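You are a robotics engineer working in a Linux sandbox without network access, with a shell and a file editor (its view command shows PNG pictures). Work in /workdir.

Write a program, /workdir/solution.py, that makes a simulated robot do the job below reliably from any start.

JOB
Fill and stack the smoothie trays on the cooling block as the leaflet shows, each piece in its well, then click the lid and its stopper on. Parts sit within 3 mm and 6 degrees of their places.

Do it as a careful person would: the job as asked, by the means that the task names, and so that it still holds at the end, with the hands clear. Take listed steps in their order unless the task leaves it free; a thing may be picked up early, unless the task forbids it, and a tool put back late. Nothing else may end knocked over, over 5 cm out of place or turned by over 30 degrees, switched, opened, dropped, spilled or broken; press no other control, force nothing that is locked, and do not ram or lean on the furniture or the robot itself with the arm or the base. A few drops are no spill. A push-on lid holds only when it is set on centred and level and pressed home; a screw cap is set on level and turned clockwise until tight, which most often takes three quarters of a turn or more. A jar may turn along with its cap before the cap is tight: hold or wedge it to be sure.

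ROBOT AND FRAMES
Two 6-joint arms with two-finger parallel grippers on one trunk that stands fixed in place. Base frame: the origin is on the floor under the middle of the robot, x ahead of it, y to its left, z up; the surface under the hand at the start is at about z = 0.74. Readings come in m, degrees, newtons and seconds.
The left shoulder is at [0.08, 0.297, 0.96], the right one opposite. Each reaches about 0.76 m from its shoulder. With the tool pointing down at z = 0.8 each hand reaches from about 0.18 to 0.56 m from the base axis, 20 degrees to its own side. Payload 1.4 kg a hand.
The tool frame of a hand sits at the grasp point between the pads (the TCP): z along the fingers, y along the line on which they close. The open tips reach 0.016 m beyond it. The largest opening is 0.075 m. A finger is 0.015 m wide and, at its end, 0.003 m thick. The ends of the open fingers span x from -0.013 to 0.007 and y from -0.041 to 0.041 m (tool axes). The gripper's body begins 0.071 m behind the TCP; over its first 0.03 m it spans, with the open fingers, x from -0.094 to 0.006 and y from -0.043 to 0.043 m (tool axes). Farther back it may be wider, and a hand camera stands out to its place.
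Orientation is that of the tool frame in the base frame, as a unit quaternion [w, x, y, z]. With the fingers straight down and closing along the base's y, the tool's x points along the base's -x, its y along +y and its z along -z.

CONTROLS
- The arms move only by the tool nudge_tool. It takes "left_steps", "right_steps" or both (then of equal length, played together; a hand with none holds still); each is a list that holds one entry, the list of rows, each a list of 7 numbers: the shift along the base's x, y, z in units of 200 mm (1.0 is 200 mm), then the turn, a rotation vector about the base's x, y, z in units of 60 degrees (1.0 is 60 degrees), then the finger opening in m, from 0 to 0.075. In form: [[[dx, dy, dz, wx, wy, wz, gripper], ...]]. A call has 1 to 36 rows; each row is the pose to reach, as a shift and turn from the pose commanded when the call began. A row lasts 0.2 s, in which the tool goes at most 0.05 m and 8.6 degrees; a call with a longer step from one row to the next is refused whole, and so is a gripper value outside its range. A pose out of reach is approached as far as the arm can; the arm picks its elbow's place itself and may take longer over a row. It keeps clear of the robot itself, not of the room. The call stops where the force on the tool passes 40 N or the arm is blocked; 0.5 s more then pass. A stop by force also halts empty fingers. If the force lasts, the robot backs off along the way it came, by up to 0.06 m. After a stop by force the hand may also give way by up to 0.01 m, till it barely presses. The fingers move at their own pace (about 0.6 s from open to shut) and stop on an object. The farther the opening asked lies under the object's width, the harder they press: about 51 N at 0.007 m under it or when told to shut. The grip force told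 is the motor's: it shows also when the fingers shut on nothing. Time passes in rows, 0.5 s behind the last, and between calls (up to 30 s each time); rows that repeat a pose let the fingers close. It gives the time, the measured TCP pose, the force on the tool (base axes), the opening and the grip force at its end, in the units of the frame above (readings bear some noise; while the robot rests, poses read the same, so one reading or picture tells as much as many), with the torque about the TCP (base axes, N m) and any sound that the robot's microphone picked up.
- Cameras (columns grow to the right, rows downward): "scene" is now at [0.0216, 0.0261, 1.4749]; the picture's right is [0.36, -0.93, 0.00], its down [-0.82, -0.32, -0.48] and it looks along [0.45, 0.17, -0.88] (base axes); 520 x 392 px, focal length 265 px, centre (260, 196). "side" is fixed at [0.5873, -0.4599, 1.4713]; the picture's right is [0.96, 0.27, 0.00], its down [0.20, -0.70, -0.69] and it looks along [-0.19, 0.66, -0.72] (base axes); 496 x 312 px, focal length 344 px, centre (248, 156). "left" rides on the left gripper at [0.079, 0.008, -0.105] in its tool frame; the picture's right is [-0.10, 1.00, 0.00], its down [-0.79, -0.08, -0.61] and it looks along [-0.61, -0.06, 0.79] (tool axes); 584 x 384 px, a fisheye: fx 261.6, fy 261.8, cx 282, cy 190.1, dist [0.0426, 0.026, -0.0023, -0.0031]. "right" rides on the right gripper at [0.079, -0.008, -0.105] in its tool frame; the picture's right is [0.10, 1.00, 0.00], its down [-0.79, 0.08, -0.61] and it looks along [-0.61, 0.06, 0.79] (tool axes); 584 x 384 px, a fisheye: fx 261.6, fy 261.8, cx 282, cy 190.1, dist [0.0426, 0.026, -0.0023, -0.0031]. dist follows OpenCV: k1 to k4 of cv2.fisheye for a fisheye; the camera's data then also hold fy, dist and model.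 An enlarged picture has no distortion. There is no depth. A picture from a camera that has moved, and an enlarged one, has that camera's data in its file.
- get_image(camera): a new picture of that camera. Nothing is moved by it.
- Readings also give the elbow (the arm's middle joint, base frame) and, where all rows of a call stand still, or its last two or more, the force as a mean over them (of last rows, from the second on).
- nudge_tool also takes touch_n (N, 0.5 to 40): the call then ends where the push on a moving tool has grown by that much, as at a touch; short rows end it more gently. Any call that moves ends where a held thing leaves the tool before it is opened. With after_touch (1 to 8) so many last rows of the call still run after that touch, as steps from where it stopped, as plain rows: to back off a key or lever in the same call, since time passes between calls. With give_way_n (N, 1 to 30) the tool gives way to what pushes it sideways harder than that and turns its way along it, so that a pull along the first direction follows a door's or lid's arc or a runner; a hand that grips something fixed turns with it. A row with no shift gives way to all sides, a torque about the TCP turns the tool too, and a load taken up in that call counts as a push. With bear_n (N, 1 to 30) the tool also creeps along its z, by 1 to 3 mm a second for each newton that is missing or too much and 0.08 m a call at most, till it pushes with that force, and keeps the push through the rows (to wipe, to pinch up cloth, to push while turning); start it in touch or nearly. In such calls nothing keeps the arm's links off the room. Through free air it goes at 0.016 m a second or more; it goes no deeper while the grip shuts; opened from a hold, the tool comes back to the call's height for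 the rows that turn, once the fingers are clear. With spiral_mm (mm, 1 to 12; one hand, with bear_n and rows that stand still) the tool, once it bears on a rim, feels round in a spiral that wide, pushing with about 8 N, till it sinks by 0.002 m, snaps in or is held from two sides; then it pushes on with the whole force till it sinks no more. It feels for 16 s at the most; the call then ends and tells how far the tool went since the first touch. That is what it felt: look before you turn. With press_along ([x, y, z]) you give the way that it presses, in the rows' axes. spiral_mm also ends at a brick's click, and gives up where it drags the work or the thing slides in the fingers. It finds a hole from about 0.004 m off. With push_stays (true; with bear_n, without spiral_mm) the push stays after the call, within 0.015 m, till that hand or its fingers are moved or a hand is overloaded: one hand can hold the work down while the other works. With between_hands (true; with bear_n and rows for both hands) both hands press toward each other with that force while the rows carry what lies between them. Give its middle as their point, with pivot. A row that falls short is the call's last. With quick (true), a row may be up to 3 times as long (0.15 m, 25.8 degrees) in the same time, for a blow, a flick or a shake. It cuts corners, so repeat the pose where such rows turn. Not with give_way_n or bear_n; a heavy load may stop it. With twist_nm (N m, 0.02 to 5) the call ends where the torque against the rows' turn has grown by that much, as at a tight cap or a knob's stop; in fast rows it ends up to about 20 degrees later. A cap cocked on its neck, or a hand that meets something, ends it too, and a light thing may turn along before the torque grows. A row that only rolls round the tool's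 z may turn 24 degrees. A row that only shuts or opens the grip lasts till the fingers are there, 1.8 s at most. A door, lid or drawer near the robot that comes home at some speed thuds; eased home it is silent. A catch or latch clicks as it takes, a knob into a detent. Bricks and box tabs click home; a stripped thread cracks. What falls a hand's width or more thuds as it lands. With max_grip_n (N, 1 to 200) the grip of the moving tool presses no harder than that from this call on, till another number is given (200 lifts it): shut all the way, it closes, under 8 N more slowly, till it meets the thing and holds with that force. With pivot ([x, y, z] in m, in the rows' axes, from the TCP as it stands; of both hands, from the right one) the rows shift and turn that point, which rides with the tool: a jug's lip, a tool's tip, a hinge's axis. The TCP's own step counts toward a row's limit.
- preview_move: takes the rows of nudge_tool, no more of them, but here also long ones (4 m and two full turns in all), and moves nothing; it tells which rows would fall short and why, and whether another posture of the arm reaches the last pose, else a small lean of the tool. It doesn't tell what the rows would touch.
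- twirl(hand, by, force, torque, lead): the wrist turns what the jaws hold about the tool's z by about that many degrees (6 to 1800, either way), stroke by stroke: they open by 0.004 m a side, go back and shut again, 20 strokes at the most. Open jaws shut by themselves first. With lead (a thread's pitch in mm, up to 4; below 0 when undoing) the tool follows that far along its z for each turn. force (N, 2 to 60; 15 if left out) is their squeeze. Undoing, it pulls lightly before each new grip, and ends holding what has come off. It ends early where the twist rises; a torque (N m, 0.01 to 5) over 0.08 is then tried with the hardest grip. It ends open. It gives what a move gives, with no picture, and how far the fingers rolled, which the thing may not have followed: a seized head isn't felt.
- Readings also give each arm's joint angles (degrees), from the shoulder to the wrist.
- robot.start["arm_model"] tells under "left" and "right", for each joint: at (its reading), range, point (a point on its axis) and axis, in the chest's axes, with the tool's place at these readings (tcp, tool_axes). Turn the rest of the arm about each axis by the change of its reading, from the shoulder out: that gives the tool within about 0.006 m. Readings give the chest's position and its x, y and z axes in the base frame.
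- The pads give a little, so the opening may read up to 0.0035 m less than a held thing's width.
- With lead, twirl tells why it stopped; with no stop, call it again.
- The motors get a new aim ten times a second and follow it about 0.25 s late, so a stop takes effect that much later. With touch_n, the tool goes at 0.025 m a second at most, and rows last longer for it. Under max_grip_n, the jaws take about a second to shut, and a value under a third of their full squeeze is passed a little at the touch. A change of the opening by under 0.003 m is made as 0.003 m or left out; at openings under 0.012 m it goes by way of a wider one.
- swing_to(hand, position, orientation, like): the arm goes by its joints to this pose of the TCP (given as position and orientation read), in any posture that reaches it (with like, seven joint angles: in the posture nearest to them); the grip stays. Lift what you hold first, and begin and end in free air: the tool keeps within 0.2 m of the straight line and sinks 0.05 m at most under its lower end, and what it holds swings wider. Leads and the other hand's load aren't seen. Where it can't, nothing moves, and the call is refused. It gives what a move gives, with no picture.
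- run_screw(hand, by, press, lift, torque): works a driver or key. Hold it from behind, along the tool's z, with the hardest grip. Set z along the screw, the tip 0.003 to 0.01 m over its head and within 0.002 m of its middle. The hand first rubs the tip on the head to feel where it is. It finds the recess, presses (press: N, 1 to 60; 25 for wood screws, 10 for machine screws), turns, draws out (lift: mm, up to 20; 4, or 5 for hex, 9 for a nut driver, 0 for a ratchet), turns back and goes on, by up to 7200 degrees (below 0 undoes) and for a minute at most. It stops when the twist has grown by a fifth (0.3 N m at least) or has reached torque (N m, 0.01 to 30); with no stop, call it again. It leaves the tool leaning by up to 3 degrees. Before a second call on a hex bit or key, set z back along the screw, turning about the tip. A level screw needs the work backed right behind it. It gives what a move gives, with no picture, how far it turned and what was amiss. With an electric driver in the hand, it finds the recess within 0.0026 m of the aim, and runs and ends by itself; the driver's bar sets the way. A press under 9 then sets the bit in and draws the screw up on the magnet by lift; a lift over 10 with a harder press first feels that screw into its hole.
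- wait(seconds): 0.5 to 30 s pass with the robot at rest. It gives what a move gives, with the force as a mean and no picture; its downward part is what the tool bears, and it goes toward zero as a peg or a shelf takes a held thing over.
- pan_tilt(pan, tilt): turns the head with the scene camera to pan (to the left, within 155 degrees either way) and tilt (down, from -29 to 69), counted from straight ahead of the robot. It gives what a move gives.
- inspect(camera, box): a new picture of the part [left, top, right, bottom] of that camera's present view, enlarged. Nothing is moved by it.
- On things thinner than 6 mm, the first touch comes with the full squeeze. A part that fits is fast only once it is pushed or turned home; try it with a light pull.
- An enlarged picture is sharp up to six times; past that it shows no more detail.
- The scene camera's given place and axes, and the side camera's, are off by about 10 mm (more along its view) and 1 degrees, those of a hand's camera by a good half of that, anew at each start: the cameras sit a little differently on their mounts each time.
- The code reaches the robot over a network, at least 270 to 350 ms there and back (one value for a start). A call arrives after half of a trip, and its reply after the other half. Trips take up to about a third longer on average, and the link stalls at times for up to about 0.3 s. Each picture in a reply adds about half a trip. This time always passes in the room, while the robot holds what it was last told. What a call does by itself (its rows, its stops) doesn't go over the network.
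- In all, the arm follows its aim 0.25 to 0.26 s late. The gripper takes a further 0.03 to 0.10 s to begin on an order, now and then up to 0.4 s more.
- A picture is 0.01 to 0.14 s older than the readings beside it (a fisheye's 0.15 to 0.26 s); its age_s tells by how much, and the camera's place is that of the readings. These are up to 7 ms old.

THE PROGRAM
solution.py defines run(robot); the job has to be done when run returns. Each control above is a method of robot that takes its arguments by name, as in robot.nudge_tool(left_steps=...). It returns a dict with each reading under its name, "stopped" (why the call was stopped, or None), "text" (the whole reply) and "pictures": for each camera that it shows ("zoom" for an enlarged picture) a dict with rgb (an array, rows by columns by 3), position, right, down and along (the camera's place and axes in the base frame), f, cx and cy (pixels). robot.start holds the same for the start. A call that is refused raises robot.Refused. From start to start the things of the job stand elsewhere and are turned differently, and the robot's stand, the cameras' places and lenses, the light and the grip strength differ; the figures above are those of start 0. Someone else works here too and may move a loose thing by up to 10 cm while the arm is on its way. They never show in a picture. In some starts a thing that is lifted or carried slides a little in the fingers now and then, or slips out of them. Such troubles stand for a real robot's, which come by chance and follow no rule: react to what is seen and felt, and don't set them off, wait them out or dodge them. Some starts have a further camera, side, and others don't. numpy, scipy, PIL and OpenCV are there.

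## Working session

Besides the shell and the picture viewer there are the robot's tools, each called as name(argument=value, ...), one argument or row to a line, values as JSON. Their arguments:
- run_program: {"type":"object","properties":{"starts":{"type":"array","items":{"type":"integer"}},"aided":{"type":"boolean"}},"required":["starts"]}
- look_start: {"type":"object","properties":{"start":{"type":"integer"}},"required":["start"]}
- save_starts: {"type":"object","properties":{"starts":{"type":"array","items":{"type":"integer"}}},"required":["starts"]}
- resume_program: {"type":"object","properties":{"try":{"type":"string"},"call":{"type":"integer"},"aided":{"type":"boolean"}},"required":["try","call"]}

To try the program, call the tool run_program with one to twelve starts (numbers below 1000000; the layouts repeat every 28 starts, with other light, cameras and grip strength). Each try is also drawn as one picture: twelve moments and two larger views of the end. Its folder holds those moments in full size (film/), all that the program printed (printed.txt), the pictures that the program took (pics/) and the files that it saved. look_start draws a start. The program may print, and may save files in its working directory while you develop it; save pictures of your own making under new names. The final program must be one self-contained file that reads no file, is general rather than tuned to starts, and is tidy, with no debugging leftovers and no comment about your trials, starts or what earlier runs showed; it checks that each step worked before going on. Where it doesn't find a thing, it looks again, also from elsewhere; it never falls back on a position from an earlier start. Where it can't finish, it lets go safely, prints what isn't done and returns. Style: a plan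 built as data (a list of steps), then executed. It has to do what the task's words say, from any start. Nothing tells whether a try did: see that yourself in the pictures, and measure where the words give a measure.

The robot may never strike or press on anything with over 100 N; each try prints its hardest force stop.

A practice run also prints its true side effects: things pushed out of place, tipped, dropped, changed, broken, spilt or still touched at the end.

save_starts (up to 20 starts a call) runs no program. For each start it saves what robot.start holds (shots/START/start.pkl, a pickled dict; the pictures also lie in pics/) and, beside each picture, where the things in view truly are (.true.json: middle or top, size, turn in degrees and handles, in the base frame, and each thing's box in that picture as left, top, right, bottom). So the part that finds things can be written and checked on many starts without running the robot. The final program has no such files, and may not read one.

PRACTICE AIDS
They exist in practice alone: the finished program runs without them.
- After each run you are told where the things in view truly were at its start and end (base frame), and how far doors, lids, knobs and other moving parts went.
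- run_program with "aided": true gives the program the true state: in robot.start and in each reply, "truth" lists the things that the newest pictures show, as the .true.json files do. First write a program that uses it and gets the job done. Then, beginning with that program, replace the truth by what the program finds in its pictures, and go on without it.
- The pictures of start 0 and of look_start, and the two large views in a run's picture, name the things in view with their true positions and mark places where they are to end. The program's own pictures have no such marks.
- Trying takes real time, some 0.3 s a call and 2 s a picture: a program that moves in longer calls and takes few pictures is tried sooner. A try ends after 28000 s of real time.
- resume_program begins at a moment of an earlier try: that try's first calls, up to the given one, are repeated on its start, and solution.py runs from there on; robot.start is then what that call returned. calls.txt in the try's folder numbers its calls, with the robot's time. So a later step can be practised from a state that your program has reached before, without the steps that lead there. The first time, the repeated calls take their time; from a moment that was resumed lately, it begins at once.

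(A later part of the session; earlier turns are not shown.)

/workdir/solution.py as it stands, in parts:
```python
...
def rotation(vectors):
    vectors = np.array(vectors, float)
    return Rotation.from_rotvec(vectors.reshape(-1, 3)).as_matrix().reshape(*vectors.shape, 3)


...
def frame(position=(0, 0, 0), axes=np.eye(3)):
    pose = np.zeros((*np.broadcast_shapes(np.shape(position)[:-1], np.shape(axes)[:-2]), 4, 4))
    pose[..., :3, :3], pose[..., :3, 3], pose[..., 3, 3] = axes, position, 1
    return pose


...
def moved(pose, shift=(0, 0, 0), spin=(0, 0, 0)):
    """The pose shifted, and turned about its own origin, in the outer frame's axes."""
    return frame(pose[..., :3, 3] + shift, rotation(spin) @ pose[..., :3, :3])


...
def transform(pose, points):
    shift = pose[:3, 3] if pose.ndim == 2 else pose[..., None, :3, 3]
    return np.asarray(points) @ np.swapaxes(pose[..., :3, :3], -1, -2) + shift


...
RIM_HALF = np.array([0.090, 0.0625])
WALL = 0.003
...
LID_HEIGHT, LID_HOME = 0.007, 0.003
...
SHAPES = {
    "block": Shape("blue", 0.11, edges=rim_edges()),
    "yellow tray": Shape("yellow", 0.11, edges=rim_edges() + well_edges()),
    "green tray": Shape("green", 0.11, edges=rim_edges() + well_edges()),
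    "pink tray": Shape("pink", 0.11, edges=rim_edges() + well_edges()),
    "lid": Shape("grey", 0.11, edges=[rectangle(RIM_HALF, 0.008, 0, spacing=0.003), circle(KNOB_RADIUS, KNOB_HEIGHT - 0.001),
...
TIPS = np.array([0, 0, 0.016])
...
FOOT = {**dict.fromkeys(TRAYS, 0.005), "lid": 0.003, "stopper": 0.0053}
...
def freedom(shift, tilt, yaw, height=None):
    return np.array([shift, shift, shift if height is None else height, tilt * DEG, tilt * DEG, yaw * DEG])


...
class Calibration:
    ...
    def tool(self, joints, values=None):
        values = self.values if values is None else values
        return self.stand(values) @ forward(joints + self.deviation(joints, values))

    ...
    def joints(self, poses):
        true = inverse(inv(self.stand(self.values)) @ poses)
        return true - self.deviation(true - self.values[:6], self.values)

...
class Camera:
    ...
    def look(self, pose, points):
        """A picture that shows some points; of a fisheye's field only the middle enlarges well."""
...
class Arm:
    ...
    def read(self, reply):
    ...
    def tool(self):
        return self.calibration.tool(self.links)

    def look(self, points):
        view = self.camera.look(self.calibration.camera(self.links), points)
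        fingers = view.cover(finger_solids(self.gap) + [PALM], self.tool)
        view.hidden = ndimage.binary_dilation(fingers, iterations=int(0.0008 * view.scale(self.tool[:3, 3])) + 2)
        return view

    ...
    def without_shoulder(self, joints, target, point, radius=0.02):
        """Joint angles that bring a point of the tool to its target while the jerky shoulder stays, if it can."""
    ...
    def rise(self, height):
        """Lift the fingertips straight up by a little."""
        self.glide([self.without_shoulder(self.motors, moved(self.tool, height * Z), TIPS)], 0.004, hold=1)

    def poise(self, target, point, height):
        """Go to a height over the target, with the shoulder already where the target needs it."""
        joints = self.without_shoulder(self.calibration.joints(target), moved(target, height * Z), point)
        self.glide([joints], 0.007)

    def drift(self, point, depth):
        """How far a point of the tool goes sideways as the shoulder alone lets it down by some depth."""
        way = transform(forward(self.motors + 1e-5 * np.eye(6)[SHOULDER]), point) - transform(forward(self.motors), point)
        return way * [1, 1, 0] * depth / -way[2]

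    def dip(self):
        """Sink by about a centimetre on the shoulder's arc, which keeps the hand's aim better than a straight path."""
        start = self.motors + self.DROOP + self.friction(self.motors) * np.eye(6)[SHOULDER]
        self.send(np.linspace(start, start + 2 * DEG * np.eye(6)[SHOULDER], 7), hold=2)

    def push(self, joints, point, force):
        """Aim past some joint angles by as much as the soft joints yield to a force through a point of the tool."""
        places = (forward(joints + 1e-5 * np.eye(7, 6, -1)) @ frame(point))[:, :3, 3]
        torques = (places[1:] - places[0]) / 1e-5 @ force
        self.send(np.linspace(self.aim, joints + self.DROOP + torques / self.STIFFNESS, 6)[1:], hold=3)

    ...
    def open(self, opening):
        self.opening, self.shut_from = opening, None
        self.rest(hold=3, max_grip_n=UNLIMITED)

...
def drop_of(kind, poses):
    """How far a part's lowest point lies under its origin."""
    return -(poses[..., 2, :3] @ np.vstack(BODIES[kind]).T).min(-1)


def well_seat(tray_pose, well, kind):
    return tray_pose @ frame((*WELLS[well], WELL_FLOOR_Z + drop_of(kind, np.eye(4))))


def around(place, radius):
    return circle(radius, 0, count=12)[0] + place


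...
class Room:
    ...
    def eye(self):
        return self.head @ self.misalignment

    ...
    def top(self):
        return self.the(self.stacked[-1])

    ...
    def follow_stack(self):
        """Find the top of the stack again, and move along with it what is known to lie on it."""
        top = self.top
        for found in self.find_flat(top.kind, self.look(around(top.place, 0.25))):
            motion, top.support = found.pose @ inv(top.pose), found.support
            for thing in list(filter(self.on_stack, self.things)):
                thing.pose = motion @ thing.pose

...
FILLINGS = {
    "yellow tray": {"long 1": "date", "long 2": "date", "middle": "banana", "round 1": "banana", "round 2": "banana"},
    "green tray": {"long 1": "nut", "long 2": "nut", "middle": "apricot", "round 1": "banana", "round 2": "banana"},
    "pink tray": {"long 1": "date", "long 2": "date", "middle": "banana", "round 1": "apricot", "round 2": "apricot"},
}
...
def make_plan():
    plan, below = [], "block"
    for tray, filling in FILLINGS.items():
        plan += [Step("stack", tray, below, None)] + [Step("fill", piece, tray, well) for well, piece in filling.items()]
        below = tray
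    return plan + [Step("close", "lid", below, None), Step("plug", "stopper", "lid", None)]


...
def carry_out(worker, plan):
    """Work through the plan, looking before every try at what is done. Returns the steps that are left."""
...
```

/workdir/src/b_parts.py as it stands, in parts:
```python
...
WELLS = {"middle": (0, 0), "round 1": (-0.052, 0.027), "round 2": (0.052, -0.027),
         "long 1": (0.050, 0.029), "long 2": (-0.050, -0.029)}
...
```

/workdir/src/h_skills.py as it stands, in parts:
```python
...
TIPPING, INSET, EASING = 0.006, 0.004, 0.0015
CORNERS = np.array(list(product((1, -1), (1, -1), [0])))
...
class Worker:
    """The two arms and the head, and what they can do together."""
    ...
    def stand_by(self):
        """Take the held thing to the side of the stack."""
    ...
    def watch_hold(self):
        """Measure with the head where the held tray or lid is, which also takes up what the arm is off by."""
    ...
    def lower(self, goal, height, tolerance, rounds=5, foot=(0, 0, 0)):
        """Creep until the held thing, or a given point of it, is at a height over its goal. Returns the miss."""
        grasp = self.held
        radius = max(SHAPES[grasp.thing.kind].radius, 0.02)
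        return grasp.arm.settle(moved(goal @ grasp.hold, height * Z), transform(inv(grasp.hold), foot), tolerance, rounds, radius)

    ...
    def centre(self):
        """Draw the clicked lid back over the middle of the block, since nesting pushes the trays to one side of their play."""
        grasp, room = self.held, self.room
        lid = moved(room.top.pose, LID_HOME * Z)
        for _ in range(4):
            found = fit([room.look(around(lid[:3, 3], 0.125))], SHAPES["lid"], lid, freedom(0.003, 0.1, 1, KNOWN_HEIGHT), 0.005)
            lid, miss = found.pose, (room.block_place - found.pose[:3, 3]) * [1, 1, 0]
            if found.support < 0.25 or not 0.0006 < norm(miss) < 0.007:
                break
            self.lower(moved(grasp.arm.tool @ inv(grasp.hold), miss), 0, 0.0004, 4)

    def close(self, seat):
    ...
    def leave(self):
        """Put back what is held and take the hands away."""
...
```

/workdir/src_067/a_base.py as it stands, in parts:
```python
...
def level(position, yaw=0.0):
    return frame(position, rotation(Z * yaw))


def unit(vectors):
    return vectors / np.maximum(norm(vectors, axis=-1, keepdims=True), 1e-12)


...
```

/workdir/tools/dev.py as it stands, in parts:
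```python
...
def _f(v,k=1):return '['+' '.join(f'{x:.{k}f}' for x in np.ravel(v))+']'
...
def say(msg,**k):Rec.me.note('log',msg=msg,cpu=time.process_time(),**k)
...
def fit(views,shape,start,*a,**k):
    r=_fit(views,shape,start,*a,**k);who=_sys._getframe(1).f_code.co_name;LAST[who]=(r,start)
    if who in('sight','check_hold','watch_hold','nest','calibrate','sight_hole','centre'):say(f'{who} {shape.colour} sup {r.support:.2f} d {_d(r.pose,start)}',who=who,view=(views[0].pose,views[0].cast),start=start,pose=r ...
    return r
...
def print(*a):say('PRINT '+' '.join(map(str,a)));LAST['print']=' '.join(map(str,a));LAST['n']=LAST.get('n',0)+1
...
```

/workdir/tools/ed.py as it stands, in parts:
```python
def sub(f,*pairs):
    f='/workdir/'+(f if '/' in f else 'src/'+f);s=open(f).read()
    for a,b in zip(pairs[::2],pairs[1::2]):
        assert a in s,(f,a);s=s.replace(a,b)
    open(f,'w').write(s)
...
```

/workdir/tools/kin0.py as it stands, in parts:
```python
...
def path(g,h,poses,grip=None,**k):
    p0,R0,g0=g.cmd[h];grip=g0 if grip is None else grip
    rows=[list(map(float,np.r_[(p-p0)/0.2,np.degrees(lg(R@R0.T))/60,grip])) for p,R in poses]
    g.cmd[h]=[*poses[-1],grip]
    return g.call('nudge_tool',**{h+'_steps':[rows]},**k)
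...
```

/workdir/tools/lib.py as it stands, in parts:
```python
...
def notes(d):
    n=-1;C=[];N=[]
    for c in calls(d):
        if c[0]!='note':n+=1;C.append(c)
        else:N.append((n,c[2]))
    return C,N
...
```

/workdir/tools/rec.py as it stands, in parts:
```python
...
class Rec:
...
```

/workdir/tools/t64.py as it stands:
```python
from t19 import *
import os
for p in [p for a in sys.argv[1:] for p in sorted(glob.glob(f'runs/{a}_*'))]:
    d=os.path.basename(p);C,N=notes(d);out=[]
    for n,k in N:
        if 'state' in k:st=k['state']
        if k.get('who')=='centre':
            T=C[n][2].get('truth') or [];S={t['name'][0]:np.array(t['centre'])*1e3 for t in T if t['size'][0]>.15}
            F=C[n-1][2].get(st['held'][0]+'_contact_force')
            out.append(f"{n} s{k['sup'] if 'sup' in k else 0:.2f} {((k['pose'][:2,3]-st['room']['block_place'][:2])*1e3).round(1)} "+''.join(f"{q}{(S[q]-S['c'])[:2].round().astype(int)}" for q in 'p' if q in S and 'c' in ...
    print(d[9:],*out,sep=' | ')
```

```bash
cd /workdir; tools/r <<'E'
from t19 import *
import os,re
R={True:[],False:[]}
for r in ('056','057','058','065','070','071'):
  for p in sorted(glob.glob(f'runs/{r}_*')):
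    d=os.path.basename(p);C,N=notes(d);cur=None
    for n,k in N:
        m=k.get('msg','')
        if m.startswith('carried') and k['state']['held'][1]=='lid':cur=[];s=k['state']['held'][0]
        if m.startswith('push') and cur is not None:cur.append((np.array([float(v) for v in re.findall(r'-?[\d.]+',m)]),n))
        if m.startswith('press') and cur:
            o=unit(cur[0][0][:3]);pk=lambda n:([np.array(t['centre'])*1e3 for t in C[n][2].get('truth') or [] if 'pink' in t['name']] or [np.nan*o])[0]
            R['True' in m].append(f"{d[9:]}{s[0]}:{cur[0][0][3:6]@o:.0f}/{(pk(cur[0][1])-pk(cur[0][1]-1))@o:.0f},{cur[1][0][3:6]@o:.0f}/{(pk(cur[1][1])-pk(cur[0][1]))@o:.0f}z{cur[1][0][5]:.0f}");cur=None
print('draw hand/tray, level hand/tray, z')
for k,v in R.items():print(k,*v)
E
```

```text
draw hand/tray, level hand/tray, z
True 439l:1/0,4/0z-6 464r:6/4,1/0z-2 465l:0/1,4/1z-4 466r:1/0,2/2z-3 467l:1/1,1/1z-2 469l:5/1,2/1z-3 470l:4/2,1/0z-3 471l:4/0,1/0z-3 472r:2/0,7/2z-3 473l:5/2,4/0z-2 474l:2/2,1/0z-5 475l:2/0,4/1z-3 476l:5/1,-0/1z-5 477l:3/0,2/0z-4 478l:4/0,2/2z-3 479l:1/1,0/0z-1 480l:3/1,3/1z-2 481l:4/0,4/1z-2 483l:1/0,2/1z-4 484l:6/2,2/0z-1 482r:2/2,3/2z-2 541l:3/0,1/1z-1 542l:3/1,2/2z-3 543l:3/0,1/1z-3 544l:2/1,3/-1z-5 545l:9/1,4/1z-3 546l:3/1,3/0z-3 547l:2/1,5/1z-5 548r:6/0,3/1z-5 549l:0/1,5/1z-4 550l:5/2,-1/1z-3 551l:2/1,2/1z-4 14009l:1/0,4/0z-3 2801l:5/2,3/2z-5 402l:1/0,5/2z-4 404l:4/2,3/0z-4 478l:2/0,1/1z-2 484l:7/1,-2/1z-7 550r:4/0,6/5z-4 404l:2/1,0/1z-4 478l:1/0,3/3z-4 550l:4/0,1/2z-4
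False 470l:5/1,1/0z-0 547l:8/1,4/0z-1 547l:8/0,5/0z-4 547l:10/1,5/0z-2 548r:5/1,3/2z-2 550r:3/3,6/2z-3 550r:3/0,6/0z-6 550r:0/0,9/0z-4
```

```bash
cd /workdir; cat > tools/x27.py <<'E'

# practice harness: ways of nesting the lid, judged by where it lands and how far the pieces under it slide
TRIES=70;_S={'i':0,'last':None};_close=Worker.close;WAYS='ABCD'
def _measure(w):
    w.stand_by();room=w.room;room.follow_stack();v=room.look(around(room.top.place-.01*Z,.115))
    pose=fit([v],SHAPES['pink tray'],room.top.pose,freedom(.003,.01,2,.00002),.004).pose;room.top.pose=pose;out=[]
    for well,kind in FILLINGS['pink tray'].items():
        s=well_seat(pose,well,kind);f=fit([v],SHAPES[kind],s,freedom(.004,.3,10,.00005),.005);out.append((f.pose-s)[:2,3]*1e3 if f.support>.3 else [np.nan]*2)
    return pose,np.array(out)
def _nest(self,seat,way,k):
    grasp,arm,kind=self.held,self.held.arm,'lid'
    self.watch_hold()
    if way=='C':
        arm.poise(seat@grasp.hold,grasp.point,.015);self.lower(seat,.009,.002,3);self.watch_hold()
        goal=moved(seat,-arm.drift(grasp.point,.002));self.lower(goal,.0055,.0007,4);self.watch_hold();self.lower(goal,.005,.0005,6)
        arm.dip();target=seat@grasp.hold;arm.push(arm.calibration.joints(target),TIPS,-6*Z);return target
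    corner=CORNERS[np.argsort(-CORNERS@grasp.hold[:3,3])[k%2]]
    foot=corner*[*RIM_HALF-WALL,0]-drop_of(kind,np.eye(4))*Z
    tipped=seat@frame(foot,rotation(np.cross(Z,corner*TIPPING/[*2*RIM_HALF,1])))@frame(-foot)
    outward=seat[:3,:3]@corner;P=lambda:transform(inv(grasp.hold),foot)
    arm.poise(tipped@grasp.hold,P(),.017)
    self.lower(moved(tipped,-INSET*outward),.010,.002,3,foot);self.watch_hold()
    self.lower(moved(tipped,-INSET*outward),FOOT[kind]-.004,.001,4,foot)
    if way=='A':self.lower(tipped,FOOT[kind]-.004,.001,1,foot)
    J=arm.motors if way=='A' else arm.without_shoulder(arm.motors,moved(tipped,-.001*Z)@grasp.hold,P(),.11)
    arm.push(J,P(),1.6*outward-(0 if way=='A' else 2)*Z)
    shift=(transform(arm.tool@inv(grasp.hold),foot)-transform(seat,foot))*[1,1,0]
    target=moved(seat,shift)@grasp.hold
    if way!='A':arm.push(arm.motors,P(),(1 if way=='B' else .3)*outward-6*Z)
    if way=='D':target=moved(target,-.001*outward)
    arm.push(arm.calibration.joints(target),TIPS,outward*(way!='D')-6*Z)
    return target
def _trial(w,seat):
    if _S['i']>=20:w.misses=0;return _close(w,seat)
    g=w.held;arm=g.arm;g.tries=0;top=w.room.top
    if _S['last'] is None:_S['last']=_measure(w);return
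    i=_S['i'];_S['i']+=1;way=WAYS[(i+i//4)%4];p0,q0=_S['last'];_S['last']=None
    target=_nest(w,seat,way,i//4);R=top.pose[:3,:3];v=w.room.look(around(top.place,.125))
    f=max((fit([v],SHAPES['lid'],moved(top.pose,.004*Z+s),freedom(.004,.5,1.5,.0003),.008) for s in (0*X,*around(0,.005)[::3])),key=support_of)
    r=w.robot.wait(seconds=.5) if 0 else None
    n=Rec.me.n;lid=(f.pose[:3,3]-w.room.block_place)
    arm.push(arm.calibration.joints(target),g.point,0*Z);arm.rise(.015);p,q=_S['last']=_measure(w)
    rel=(f.pose[:3,3]-p[:3,3])@R*1e3
    say(f'TRIAL {way} {arm.side[0]} sup {f.support:.2f} rel {_f(rel[:2])} tray {_f((p-p0)[:2,3]*1e3)} slide {_f(norm(q-q0,axis=1))}',trial=(way,rel,(p-p0)[:2,3]*1e3,q-q0,n,lid,R,f.support))
Worker.close=_trial
def experiment(robot):
    w=Worker(robot);plan=make_plan();plan=[s for s in plan if s.action in('stack','close') or s.onto=='pink tray']
    carry_out(w,plan);w.leave()
E
tools/r <<'E'
from ed import *
sub('h_skills.py','''        lid = moved(room.top.pose, LID_HOME * Z)
        for _ in range(4):
''','''        lid, goal = moved(room.top.pose, LID_HOME * Z), grasp.arm.tool @ inv(grasp.hold)
        for _ in range(6):
''','''            self.lower(moved(grasp.arm.tool @ inv(grasp.hold), miss), 0, 0.0004, 4)
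''','''            goal = moved(goal, 0.8 * miss)
            self.lower(goal, 0.001, 0.0004, 3)
''')
E
tools/r tools/lint.py; tools/r tools/build.py tools/rec.py tools/dev.py tools/x27.py; python3 -c "import ast;ast.parse(open('/workdir/solution.py').read())"; grep -n "def centre" -A14 src/h_skills.py
```

```text
undefined top self
unused {'SIDE'}
373:    def centre(self):
374-        """Draw the clicked lid back over the middle of the block, since nesting pushes the trays to one side of their play."""
375-        grasp, room = self.held, self.room
376-        lid, goal = moved(room.top.pose, LID_HOME * Z), grasp.arm.tool @ inv(grasp.hold)
377-        for _ in range(6):
378-            found = fit([room.look(around(lid[:3, 3], 0.125))], SHAPES["lid"], lid, freedom(0.003, 0.1, 1, KNOWN_HEIGHT), 0.005)
379-            lid, miss = found.pose, (room.block_place - found.pose[:3, 3]) * [1, 1, 0]
380-            if found.support < 0.25 or not 0.0006 < norm(miss) < 0.007:
381-                break
382-            goal = moved(goal, 0.8 * miss)
383-            self.lower(goal, 0.001, 0.0004, 3)
384-
385-    def close(self, seat):
386-        self.click_home(self.nest(seat)[0])
387-        self.centre()
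```

run_program(
  starts=[550,547,470,548,472,473],
  aided=true,
)

```text
start 550: the program ran to its end; ended at 2225 s after 1167 calls; force stops 0; side effects: none; picture: runs/074_start550/film.png
truly, at the start (base frame, m): cooling block middle [0.396, 0.142, 0.755], turned -162.0 degrees; yellow freezer tray middle [0.621, 0.515, 0.766], turned 77.0 degrees; banana round middle [0.447, -0.215, 0.76], turned 49.0 degrees; banana round middle [0.379, -0.129, 0.76], turned 13.0 degrees; banana round middle [0.382, -0.072, 0.76], turned 11.0 degrees; large date middle [0.44, -0.14, 0.758], turned 67.0 degrees; large date middle [0.435, -0.073, 0.758], turned 0.0 degrees; green freezer tray middle [0.49, 0.332, 0.768], turned 0.0 degrees; banana round middle [0.382, -0.018, 0.76], turned 11.0 degrees; dried apricot middle [0.327, -0.131, 0.758], turned -10.0 degrees; banana round middle [0.326, -0.24, 0.76], turned -16.0 degrees; brazil nut middle [0.606, -0.271, 0.758], turned 15.0 degrees; brazil nut middle [0.508, -0.24, 0.758], turned -102.0 degrees; pink freezer tray middle [0.365, 0.52, 0.768], turned -90.0 degrees; dried apricot middle [0.275, -0.06, 0.753], turned 73.0 degrees; banana round middle [0.275, -0.177, 0.755], turned -6.0 degrees
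truly, at the end (base frame, m): cooling block middle [0.396, 0.142, 0.755], turned -162.0 degrees; yellow freezer tray middle [0.396, 0.142, 0.783], turned 18.0 degrees; banana round middle [0.447, -0.215, 0.76], turned 49.0 degrees; banana round middle [0.379, -0.129, 0.76], turned 13.0 degrees; banana round middle [0.382, -0.072, 0.76], turned 11.0 degrees; large date middle [0.355, 0.099, 0.842], turned 20.0 degrees; large date middle [0.435, -0.073, 0.758], turned 0.0 degrees; green freezer tray middle [0.396, 0.141, 0.814], turned 18.0 degrees; banana round middle [0.382, -0.018, 0.76], turned 11.0 degrees; dried apricot middle [0.454, 0.132, 0.842], turned -29.0 degrees; banana round middle [0.326, -0.24, 0.76], turned -16.0 degrees; brazil nut middle [0.606, -0.271, 0.758], turned 15.0 degrees; brazil nut middle [0.508, -0.24, 0.758], turned -102.0 degrees; pink freezer tray middle [0.396, 0.142, 0.845], turned -162.0 degrees; dried apricot middle [0.275, -0.06, 0.753], turned 73.0 degrees; banana round middle [0.397, 0.143, 0.844], turned 51.0 degrees
cpu 56 prints 1 lid on the pink tray: the lid did not click

start 547: the program ran to its end; ended at 2061 s after 1050 calls; force stops 0; side effects: none; picture: runs/074_start547/film.png
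truly, at the start (base frame, m): cooling block middle [0.456, 0.102, 0.755], turned -178.0 degrees; yellow freezer tray middle [0.525, 0.47, 0.768], turned -90.0 degrees; banana round middle [0.328, -0.277, 0.76], turned 12.0 degrees; banana round middle [0.348, -0.224, 0.76], turned -8.0 degrees; banana round middle [0.382, -0.122, 0.76], turned 11.0 degrees; large date middle [0.434, -0.18, 0.758], turned -8.0 degrees; large date middle [0.435, -0.123, 0.758], turned 0.0 degrees; green freezer tray middle [0.49, 0.282, 0.768], turned 0.0 degrees; banana round middle [0.382, -0.068, 0.76], turned 11.0 degrees; dried apricot middle [0.271, -0.202, 0.751], turned -16.0 degrees; banana round middle [0.272, -0.267, 0.755], turned -126.0 degrees; brazil nut middle [0.435, -0.29, 0.758], turned -1.0 degrees; brazil nut middle [0.58, -0.313, 0.758], turned 166.0 degrees; pink freezer tray middle [0.356, 0.532, 0.768], turned -72.0 degrees; dried apricot middle [0.324, -0.149, 0.758], turned 96.0 degrees; banana round middle [0.441, -0.238, 0.76], turned 116.0 degrees
truly, at the end (base frame, m): cooling block middle [0.457, 0.102, 0.755], turned -178.0 degrees; yellow freezer tray middle [0.457, 0.101, 0.783], turned -178.0 degrees; banana round middle [0.328, -0.277, 0.76], turned 12.0 degrees; banana round middle [0.348, -0.224, 0.76], turned -8.0 degrees; banana round middle [0.382, -0.122, 0.76], turned 11.0 degrees; large date middle [0.434, -0.18, 0.758], turned -8.0 degrees; large date middle [0.435, -0.123, 0.758], turned 0.0 degrees; green freezer tray middle [0.456, 0.101, 0.814], turned 2.0 degrees; banana round middle [0.383, -0.068, 0.76], turned 11.0 degrees; dried apricot middle [0.509, 0.073, 0.842], turned -115.0 degrees; banana round middle [0.456,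 0.101, 0.844], turned -178.0 degrees; brazil nut middle [0.435, -0.29, 0.758], turned -1.0 degrees; brazil nut middle [0.58, -0.313, 0.758], turned 166.0 degrees; pink freezer tray middle [0.456, 0.101, 0.845], turned -178.0 degrees; dried apricot middle [0.404, 0.128, 0.842], turned 116.0 degrees; banana round middle [0.441, -0.238, 0.76], turned 116.0 degrees
cpu 55 prints None

start 470: the program ran to its end; ended at 2243 s after 1200 calls; force stops 0; side effects: none; picture: runs/074_start470/film.png
truly, at the start (base frame, m): cooling block middle [0.382, 0.123, 0.755], turned -167.0 degrees; yellow freezer tray middle [0.472, 0.518, 0.768], turned -90.0 degrees; banana round middle [0.332, -0.187, 0.76], turned 10.0 degrees; banana round middle [0.329, -0.129, 0.76], turned 13.0 degrees; banana round middle [0.332, -0.072, 0.76], turned 11.0 degrees; large date middle [0.384, -0.13, 0.758], turned -8.0 degrees; large date middle [0.385, -0.073, 0.758], turned 0.0 degrees; green freezer tray middle [0.406, 0.332, 0.768], turned -168.0 degrees; banana round middle [0.332, -0.018, 0.76], turned 11.0 degrees; dried apricot middle [0.277, -0.131, 0.758], turned -10.0 degrees; banana round middle [0.276, -0.24, 0.76], turned -16.0 degrees; brazil nut middle [0.45, -0.236, 0.758], turned 128.0 degrees; brazil nut middle [0.359, -0.252, 0.758], turned 73.0 degrees; pink freezer tray middle [0.312, 0.519, 0.768], turned -90.0 degrees; dried apricot middle [0.222, -0.115, 0.751], turned 44.0 degrees; banana round middle [0.276, -0.184, 0.76], turned -11.0 degrees
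truly, at the end (base frame, m): cooling block middle [0.381, 0.123, 0.755], turned -167.0 degrees; yellow freezer tray middle [0.382, 0.122, 0.783], turned -167.0 degrees; banana round middle [0.332, -0.187, 0.76], turned 10.0 degrees; banana round middle [0.382, 0.123, 0.844], turned 57.0 degrees; banana round middle [0.332, -0.072, 0.76], turned 11.0 degrees; large date middle [0.344, 0.08, 0.842], turned 12.0 degrees; large date middle [0.385, -0.073, 0.758], turned 0.0 degrees; green freezer tray middle [0.383, 0.122, 0.814], turned -167.0 degrees; banana round middle [0.332, -0.018, 0.76], turned 11.0 degrees; dried apricot middle [0.441, 0.107, 0.842], turned 1.0 degrees; banana round middle [0.272, -0.251, 0.76], turned -17.0 degrees; brazil nut middle [0.45, -0.236, 0.758], turned 128.0 degrees; brazil nut middle [0.359, -0.252, 0.758], turned 73.0 degrees; pink freezer tray middle [0.384, 0.121, 0.845], turned -167.0 degrees; dried apricot middle [0.222, -0.115, 0.751], turned 43.0 degrees; banana round middle [0.276, -0.185, 0.76], turned -11.0 degrees
cpu 61 prints 2 date in the pink tray (long 2): the right arm did not get there: stopp

start 548: the program ran to its end; ended at 2746 s after 1533 calls; force stops 1, the hardest at 40 N; side effects: none; picture: runs/074_start548/film.png
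truly, at the start (base frame, m): cooling block middle [0.347, 0.09, 0.755], turned 18.0 degrees; yellow freezer tray middle [0.523, 0.47, 0.768], turned -14.0 degrees; banana round middle [0.332, -0.237, 0.76], turned 10.0 degrees; banana round middle [0.329, -0.179, 0.76], turned 13.0 degrees; banana round middle [0.332, -0.122, 0.76], turned 11.0 degrees; large date middle [0.384, -0.18, 0.758], turned -8.0 degrees; large date middle [0.385, -0.123, 0.758], turned 0.0 degrees; green freezer tray middle [0.44, 0.282, 0.768], turned 0.0 degrees; banana round middle [0.332, -0.068, 0.76], turned 11.0 degrees; dried apricot middle [0.277, -0.181, 0.758], turned -10.0 degrees; banana round middle [0.276, -0.29, 0.76], turned -16.0 degrees; brazil nut middle [0.385, -0.29, 0.758], turned -1.0 degrees; brazil nut middle [0.386, -0.238, 0.758], turned 1.0 degrees; pink freezer tray middle [0.315, 0.47, 0.768], turned -90.0 degrees; dried apricot middle [0.274, -0.124, 0.758], turned -18.0 degrees; banana round middle [0.276, -0.234, 0.76], turned -11.0 degrees
truly, at the end (base frame, m): cooling block middle [0.347, 0.089, 0.755], turned 18.0 degrees; yellow freezer tray middle [0.347, 0.09, 0.783], turned 18.0 degrees; banana round middle [0.332, -0.237, 0.76], turned 10.0 degrees; banana round middle [0.329, -0.179, 0.76], turned 13.0 degrees; banana round middle [0.332, -0.122, 0.76], turned 11.0 degrees; large date middle [0.307, 0.048, 0.842], turned 18.0 degrees; large date middle [0.384, -0.123, 0.758], turned 0.0 degrees; green freezer tray middle [0.346, 0.091, 0.814], turned 18.0 degrees; banana round middle [0.345, 0.092, 0.844], turned 78.0 degrees; dried apricot middle [0.277, -0.181, 0.758], turned -10.0 degrees; banana round middle [0.276, -0.29, 0.76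], turned -16.0 degrees; brazil nut middle [0.385, -0.29, 0.758], turned -1.0 degrees; brazil nut middle [0.386, -0.238, 0.758], turned 1.0 degrees; pink freezer tray middle [0.347, 0.091, 0.845], turned -162.0 degrees; dried apricot middle [0.404, 0.083, 0.842], turned -30.0 degrees; banana round middle [0.276, -0.235, 0.76], turned -11.0 degrees
cpu 91 prints 4 lid on the pink tray: the lid can't be put down as it is held

start 472: the program ran to its end; ended at 2233 s after 1182 calls; force stops 0; side effects: none; picture: runs/074_start472/film.png
truly, at the start (base frame, m): cooling block middle [0.391, 0.153, 0.755], turned 168.0 degrees; yellow freezer tray middle [0.525, 0.52, 0.768], turned -90.0 degrees; banana round middle [0.382, -0.186, 0.76], turned 10.0 degrees; banana round middle [0.379, -0.128, 0.76], turned 13.0 degrees; banana round middle [0.382, -0.071, 0.76], turned 11.0 degrees; large date middle [0.436, -0.049, 0.758], turned 141.0 degrees; large date middle [0.273, -0.074, 0.748], turned -99.0 degrees; green freezer tray middle [0.49, 0.332, 0.768], turned 0.0 degrees; banana round middle [0.272, -0.162, 0.755], turned 12.0 degrees; dried apricot middle [0.327, -0.13, 0.758], turned -10.0 degrees; banana round middle [0.437, -0.25, 0.76], turned -100.0 degrees; brazil nut middle [0.563, -0.257, 0.758], turned -132.0 degrees; brazil nut middle [0.447, 0.031, 0.751], turned 93.0 degrees; pink freezer tray middle [0.352, 0.546, 0.768], turned 177.0 degrees; dried apricot middle [0.324, -0.074, 0.758], turned -18.0 degrees; banana round middle [0.326, -0.184, 0.76], turned -11.0 degrees
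truly, at the end (base frame, m): cooling block middle [0.391, 0.153, 0.755], turned 168.0 degrees; yellow freezer tray middle [0.392, 0.152, 0.783], turned 168.0 degrees; banana round middle [0.394, 0.151, 0.844], turned 39.0 degrees; banana round middle [0.38, -0.128, 0.76], turned 13.0 degrees; banana round middle [0.383, -0.071, 0.76], turned 11.0 degrees; large date middle [0.437, -0.049, 0.758], turned 141.0 degrees; large date middle [0.447, 0.171, 0.842], turned -12.0 degrees; green freezer tray middle [0.393, 0.152, 0.814], turned -12.0 degrees; banana round middle [0.325, -0.014, 0.765], turned 157.0 degrees; dried apricot middle [0.439, 0.113, 0.842], turned -52.0 degrees; banana round middle [0.438, -0.25, 0.76], turned -100.0 degrees; brazil nut middle [0.564, -0.257, 0.758], turned -132.0 degrees; brazil nut middle [0.447, 0.031, 0.751], turned 93.0 degrees; pink freezer tray middle [0.393, 0.153, 0.845], turned 168.0 degrees; dried apricot middle [0.349, 0.193, 0.842], turned -105.0 degrees; banana round middle [0.327, -0.184, 0.76], turned -11.0 degrees
cpu 56 prints 1 banana in the pink tray (middle): the fingers did not close on the ban

start 473: the program ran to its end; ended at 1875 s after 961 calls; force stops 0; side effects: none; picture: runs/074_start473/film.png
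truly, at the start (base frame, m): cooling block middle [0.463, 0.236, 0.755], turned -87.0 degrees; yellow freezer tray middle [0.514, 0.621, 0.768], turned -92.0 degrees; banana round middle [0.382, -0.086, 0.76], turned 10.0 degrees; banana round middle [0.379, -0.028, 0.76], turned 13.0 degrees; banana round middle [0.382, 0.029, 0.76], turned 11.0 degrees; large date middle [0.434, -0.03, 0.758], turned -8.0 degrees; large date middle [0.435, 0.027, 0.758], turned 0.0 degrees; green freezer tray middle [0.407, 0.416, 0.768], turned 175.0 degrees; banana round middle [0.382, 0.082, 0.76], turned 11.0 degrees; dried apricot middle [0.327, -0.03, 0.758], turned -10.0 degrees; banana round middle [0.336, -0.152, 0.76], turned 83.0 degrees; brazil nut middle [0.435, -0.14, 0.758], turned -1.0 degrees; brazil nut middle [0.436, -0.088, 0.758], turned 1.0 degrees; pink freezer tray middle [0.354, 0.625, 0.768], turned -92.0 degrees; dried apricot middle [0.324, 0.026, 0.758], turned -18.0 degrees; banana round middle [0.275, -0.088, 0.755], turned 173.0 degrees
truly, at the end (base frame, m): cooling block middle [0.463, 0.236, 0.755], turned -87.0 degrees; yellow freezer tray middle [0.464, 0.237, 0.783], turned -87.0 degrees; banana round middle [0.382, -0.086, 0.76], turned 10.0 degrees; banana round middle [0.379, -0.028, 0.76], turned 13.0 degrees; banana round middle [0.382, 0.029, 0.76], turned 11.0 degrees; large date middle [0.434, -0.03, 0.758], turned -8.0 degrees; large date middle [0.435, 0.027, 0.758], turned 0.0 degrees; green freezer tray middle [0.464, 0.237, 0.814], turned -87.0 degrees; banana round middle [0.382, 0.082, 0.76], turned 11.0 degrees; dried apricot middle [0.327, -0.03, 0.758], turned -10.0 degrees; banana round middle [0.336, -0.152,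 0.76], turned 83.0 degrees; brazil nut middle [0.435, -0.14, 0.758], turned -1.0 degrees; brazil nut middle [0.436, -0.088, 0.758], turned 1.0 degrees; pink freezer tray middle [0.464, 0.236, 0.845], turned -87.0 degrees; dried apricot middle [0.49, 0.291, 0.842], turned -67.0 degrees; banana round middle [0.465, 0.234, 0.844], turned -48.0 degrees
cpu 48 prints None
```

```bash
cd /workdir; cat > tools/t65.py <<'E'
from t19 import *
import os
R={}
for p in [p for a in sys.argv[1:] for p in sorted(glob.glob(f'runs/{a}_*'))]:
    d=os.path.basename(p);C,N=notes(d);out={}
    for n,k in N:
        if 'trial' in k:
            way,rel,tr,q,m,lid,Rm,sup=k['trial'];S={t['name'][0]:np.array(t['centre']) for t in C[m][2].get('truth') or [] if t['size'][0]>.15}
            s=np.nanmax(norm(q,axis=1));R.setdefault(way,[]).append((np.abs(rel[:2]).max(),norm(tr),np.nanmean(norm(q,axis=1)),s));side=k['msg'].split()[2]
            out.setdefault(way,[]).append(f"{np.abs(rel[:2]).max():.1f}/{s:.1f}")
    print(d[9:],side if out else '',*[f"{w}: "+' '.join(v) for w,v in sorted(out.items())],[k['msg'][-32:] for n,k in N if k.get('msg','').startswith('PRINT lid')],[k['msg'] for n,k in N if k.get('msg','').startswith('press')],sep=' | ')
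for k,v in sorted(R.items()):v=np.array(v);print(k,len(v),'rel>2',(v[:,0]>2).sum(),'mean rel/tray/slide/max',v.mean(0).round(2),'slide>1',(v[:,3]>1).sum(),'>2',(v[:,3]>2).sum())
E
tools/r tools/t65.py 074; tools/r tools/t64.py 074
```

```text
470 | r | A: 1.4/1.8 0.6/0.5 2.0/0.9 8.1/0.4 7.2/0.5 | B: 2.2/1.4 0.5/1.2 2.8/0.1 0.5/0.9 0.6/3.9 | C: 0.7/2.8 0.8/0.8 0.6/5.6 1.7/1.6 0.7/4.9 | D: 1.1/3.0 1.1/7.6 2.8/0.7 1.7/6.0 0.9/6.3 | [] | ['press True calls 3']
472 | r | A: 0.6/0.3 1.5/0.5 0.4/0.6 7.9/0.2 0.6/0.4 | B: 0.3/0.4 1.4/0.2 0.5/1.4 1.6/0.4 0.6/0.3 | C: 3.3/0.8 0.7/2.5 1.3/0.2 0.9/1.2 0.6/2.0 | D: 0.3/0.6 0.3/0.5 1.0/1.1 0.1/0.9 0.2/5.1 | [] | ['press True calls 3']
473 | l | A: 0.6/0.4 0.4/0.7 0.5/0.1 0.3/3.9 0.5/0.3 | B: 0.7/0.5 0.8/1.2 0.7/0.6 0.9/5.5 0.4/0.6 | C: 1.1/1.1 0.6/0.7 0.7/1.3 0.4/0.4 0.2/1.8 | D: 0.7/0.1 3.5/0.1 0.2/1.3 0.2/4.8 0.2/1.5 | [] | ['press True calls 3']
547 | r | A: 3.2/1.3 0.6/0.3 1.2/0.2 2.7/0.1 0.8/1.3 | B: 3.1/1.7 2.7/0.3 0.9/0.2 0.8/5.6 3.0/0.2 | C: 0.8/0.7 0.4/3.7 0.5/0.1 1.0/1.4 0.6/5.8 | D: 0.7/0.9 2.8/0.3 1.2/0.6 2.5/0.2 1.3/4.8 | [] | ['press True calls 3']
548 | r | A: 0.4/0.9 0.5/5.2 10.3/0.1 0.6/0.6 9.7/0.3 | B: 0.5/0.3 0.4/1.2 2.3/3.6 0.5/2.5 0.3/5.4 | C: 0.5/0.3 0.2/0.8 0.5/1.7 0.3/1.3 0.2/1.4 | D: 0.3/0.3 1.0/1.9 2.2/0.1 5.2/0.2 5.8/2.0 | [" can't be put down as it is held", 'pink tray: the lid did not click', " can't be put down as it is held"] | ['press False calls 5', 'press True calls 3']
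550 | r | A: 1.4/0.9 0.6/0.5 4.8/0.3 0.5/0.2 0.6/5.9 | B: 3.9/0.2 0.9/0.7 0.7/0.5 0.6/5.1 0.8/0.2 | C: 0.6/2.8 1.1/0.4 1.5/3.3 1.7/0.4 1.9/2.0 | D: 0.5/0.2 0.3/3.8 4.2/0.2 1.0/0.1 0.7/0.1 | ['pink tray: the lid did not click'] | ['press False calls 5', 'press True calls 3']
A 30 rel>2 9 mean rel/tray/slide/max [2.35 1.75 0.52 0.98] slide>1 6 >2 3
B 30 rel>2 7 mean rel/tray/slide/max [1.19 0.74 0.76 1.55] slide>1 13 >2 7
C 30 rel>2 1 mean rel/tray/slide/max [0.86 0.66 0.93 1.79] slide>1 19 >2 8
D 30 rel>2 8 mean rel/tray/slide/max [1.47 0.82 0.84 1.84] slide>1 13 >2 9
470 | 1168 s0.54 [-0.5 -2.7] p[ 0 -3] F-1 | 1172 s0.52 [-0.3 -2.2] p[ 0 -2] F-3 | 1176 s0.52 [-0.5 -1.7] p[ 0 -2] F-2 | 1180 s0.53 [-0.6 -1.7] p[ 0 -2] F1 | 1184 s0.53 [-0.7 -1.4] p[ 0 -1] F1 | 1188 s0.54 [-0.7 -0.9] p[ 0 -1] F5
472 | 1158 s0.53 [ 2.4 -2.4] p[ 2 -2] F2 | 1162 s0.53 [ 1.9 -1.9] p[ 2 -2] F0 | 1166 s0.54 [ 0.8 -1. ] p[ 1 -1] F-2 | 1170 s0.52 [ 0.5 -0.6] p[0 0] F4 | 1174 s0.50 [ 0.1 -0.1] p[0 0] F-2
473 | 937 s0.67 [1.8 2.2] p[2 2] F1 | 940 s0.67 [1.6 1.9] p[2 2] F-3 | 944 s0.69 [1.8 1. ] p[2 1] F-3 | 948 s0.72 [0.5 0.5] p[1 0] F-2 | 952 s0.71 [0.4 0.1] p[1 0] F-2
547 | 1034 s0.55 [ 2.7 -2. ] p[ 1 -2] F-2 | 1038 s0.55 [ 1. -1.] p[ 0 -1] F-2 | 1042 s0.56 [ 0.3 -0.5] p[-1 -1] F-3
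548 | 1501 s0.57 [-1.2 -2.9] p[-1 -2] F0 | 1505 s0.62 [-1.6 -1.7] p[-1 -1] F-3 | 1509 s0.62 [-1.1 -1. ] p[-1  0] F-1 | 1513 s0.60 [-1.2 -1. ] p[-1  0] F0 | 1517 s0.58 [-0.8 -0.9] p[-1  0] F-1 | 1521 s0.58 [-0.5 -0.9] p[0 0] F0
550 | 1136 s0.55 [-1.1 -2.7] p[-1 -2] F0 | 1140 s0.55 [-0.9 -2.2] p[-1 -2] F0 | 1144 s0.54 [-1.1 -1.8] p[-1 -2] F3 | 1148 s0.58 [-0.7 -1.2] p[-1 -1] F3 | 1152 s0.55 [-0.8 -0.7] p[-1 -1] F2 | 1156 s0.56 [-0.6 -0.4] p[-1  0] F4
```

```bash
cd /workdir; tools/r <<'E'
from t19 import *
import os
from collections import Counter
W=list(FILLINGS['pink tray'].items());ph=Counter()
for p in sorted(glob.glob('runs/074_*')):
    d=os.path.basename(p);C,N=notes(d);a=None;out=[]
    def rel(n,wl,kind):
        T=C[n][2].get('truth') or [];t=[t for t in T if 'pink' in t['name']]
        if not t:return
        P=level(t[0]['centre'],yaw)
        for q in T:
            e=(transform(inv(P),q['centre'])-[*WELLS[wl],-.001 if kind=='banana' else -.003])*1e3
            if kind in q['name'] and norm(e)<12:return e
    for n,k in N:
        if k.get('msg','').startswith('carried'):a=n
        if 'trial' in k:
            way,_,tr,q,m,lid,Rm,sup=k['trial'];yaw=np.arctan2(Rm[1,0],Rm[0,0])
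            for i,(wl,kind) in enumerate(W):
                if norm(q[i])>2:
                    S=[(c,rel(c,wl,kind)) for c in range(a,n+1)];S=[(c,e) for c,e in S if e is not None]
                    if len(S)<3:out.append(f'{way}{kind[:3]}{i} {norm(q[i]):.1f} ?');continue
                    j=np.argmax([norm(y[1]-x[1]) for x,y in zip(S,S[1:])]);c=S[j+1][0]
                    msg=[kk['msg'] for mm,kk in N if mm==c and kk.get('msg','').startswith(('push','settle'))]
                    out.append(f"{way}{kind[:3]}{i} {norm(q[i]):.1f} true {S[0][1][:2].round().astype(int)}>{S[-1][1][:2].round().astype(int)} @{c-m} {msg[0][:22] if msg else C[c][0][:5]}")
    print(d[9:],*out,sep='\n   ')
E
```

```text
470
   Cdat0 2.8 ?
   Capr4 2.1 true [3 1]>[ 1 -1] @-12 nudge
   Ddat0 2.8 ?
   Dapr3 3.0 ?
   Dapr4 2.1 true [ 1 -1]>[ 0 -3] @-1 push [-0.0 -0.0 -6.0] 
   Ddat0 7.6 ?
   Dban2 5.3 true [ 1 -2]>[3 2] @-1 push [-0.0 -0.0 -6.0] 
   Dapr3 2.8 ?
   Dapr4 5.0 true [ 1 -2]>[2 4] @-1 push [-0.0 -0.0 -6.0] 
   Cdat0 5.6 ?
   Cban2 2.3 true [3 2]>[1 0] @2 nudge
   Capr3 2.4 ?
   Capr4 2.7 true [2 3]>[-1  0] @2 nudge
   Dapr3 6.0 ?
   Bapr3 3.9 ?
   Capr3 4.9 ?
   Ddat0 2.4 ?
   Dban2 5.8 true [ 3 -1]>[-2  2] @-1 push [0.0 -0.0 -6.0] m
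   Dapr3 6.3 ?
472
   Cdat1 2.5 ?
   Dapr3 5.1 true [ 3 -2]>[0 3] @-1 push [0.0 -0.0 -6.0] m
473
   Dapr3 4.8 ?
   Aapr3 3.9 ?
   Bban2 5.5 true [ 3 -1]>[-2  0] @-1 push [-1.0 0.9 -6.0] m
   Bapr3 3.6 ?
547
   Cdat0 3.7 ?
   Bapr3 5.6 true [ 1 -3]>[2 2] @-1 push [-1.0 -1.0 -6.0] 
   Capr3 5.8 true [3 2]>[-3 -1] @-4 nudge
   Dban2 2.1 true [ 0 -3]>[ 1 -1] @-1 push [-0.0 -0.0 -6.0] 
   Dapr3 4.8 true [-3 -1]>[2 1] @-1 push [-0.0 -0.0 -6.0] 
548
   Adat0 5.2 ?
   Aban2 3.3 true [0 0]>[0 0] @-7 nudge
   Aapr3 2.4 ?
   Bapr3 3.6 ?
   Bdat0 2.5 ?
   Bdat1 2.2 true [0 1]>[-2 -1] @-1 push [-0.6 -1.3 -6.0] 
   Bapr3 2.2 ?
   Bdat0 3.5 ?
   Bapr4 5.4 true [ 1 -3]>[-1  2] @-1 push [1.3 -0.6 -6.0] m
   Ddat1 2.0 true [ 0 -1]>[ 0 -3] @-3 push [1.0 2.0 -2.0] mo
550
   Cdat0 2.1 ?
   Capr3 2.8 ?
   Ddat0 3.8 ?
   Cdat0 3.3 ?
   Capr4 2.5 true [1 1]>[ 0 -1] @-8 nudge
   Bdat1 5.1 true [3 1]>[-2  1] @1 push [0.0 0.0 0.0] mov
   Bban2 2.8 true [ 0 -3]>[-3 -1] @1 push [0.0 0.0 0.0] mov
   Bapr3 3.5 ?
   Adat0 2.4 ?
   Aban2 5.9 true [-3 -1]>[3 1] @-2 push [-1.0 -2.0 -0.0] 
   Aapr3 5.7 ?
   Aapr4 3.2 true [ 0 -2]>[ 2 -1] @-2 push [-1.0 -2.0 -0.0] 
```

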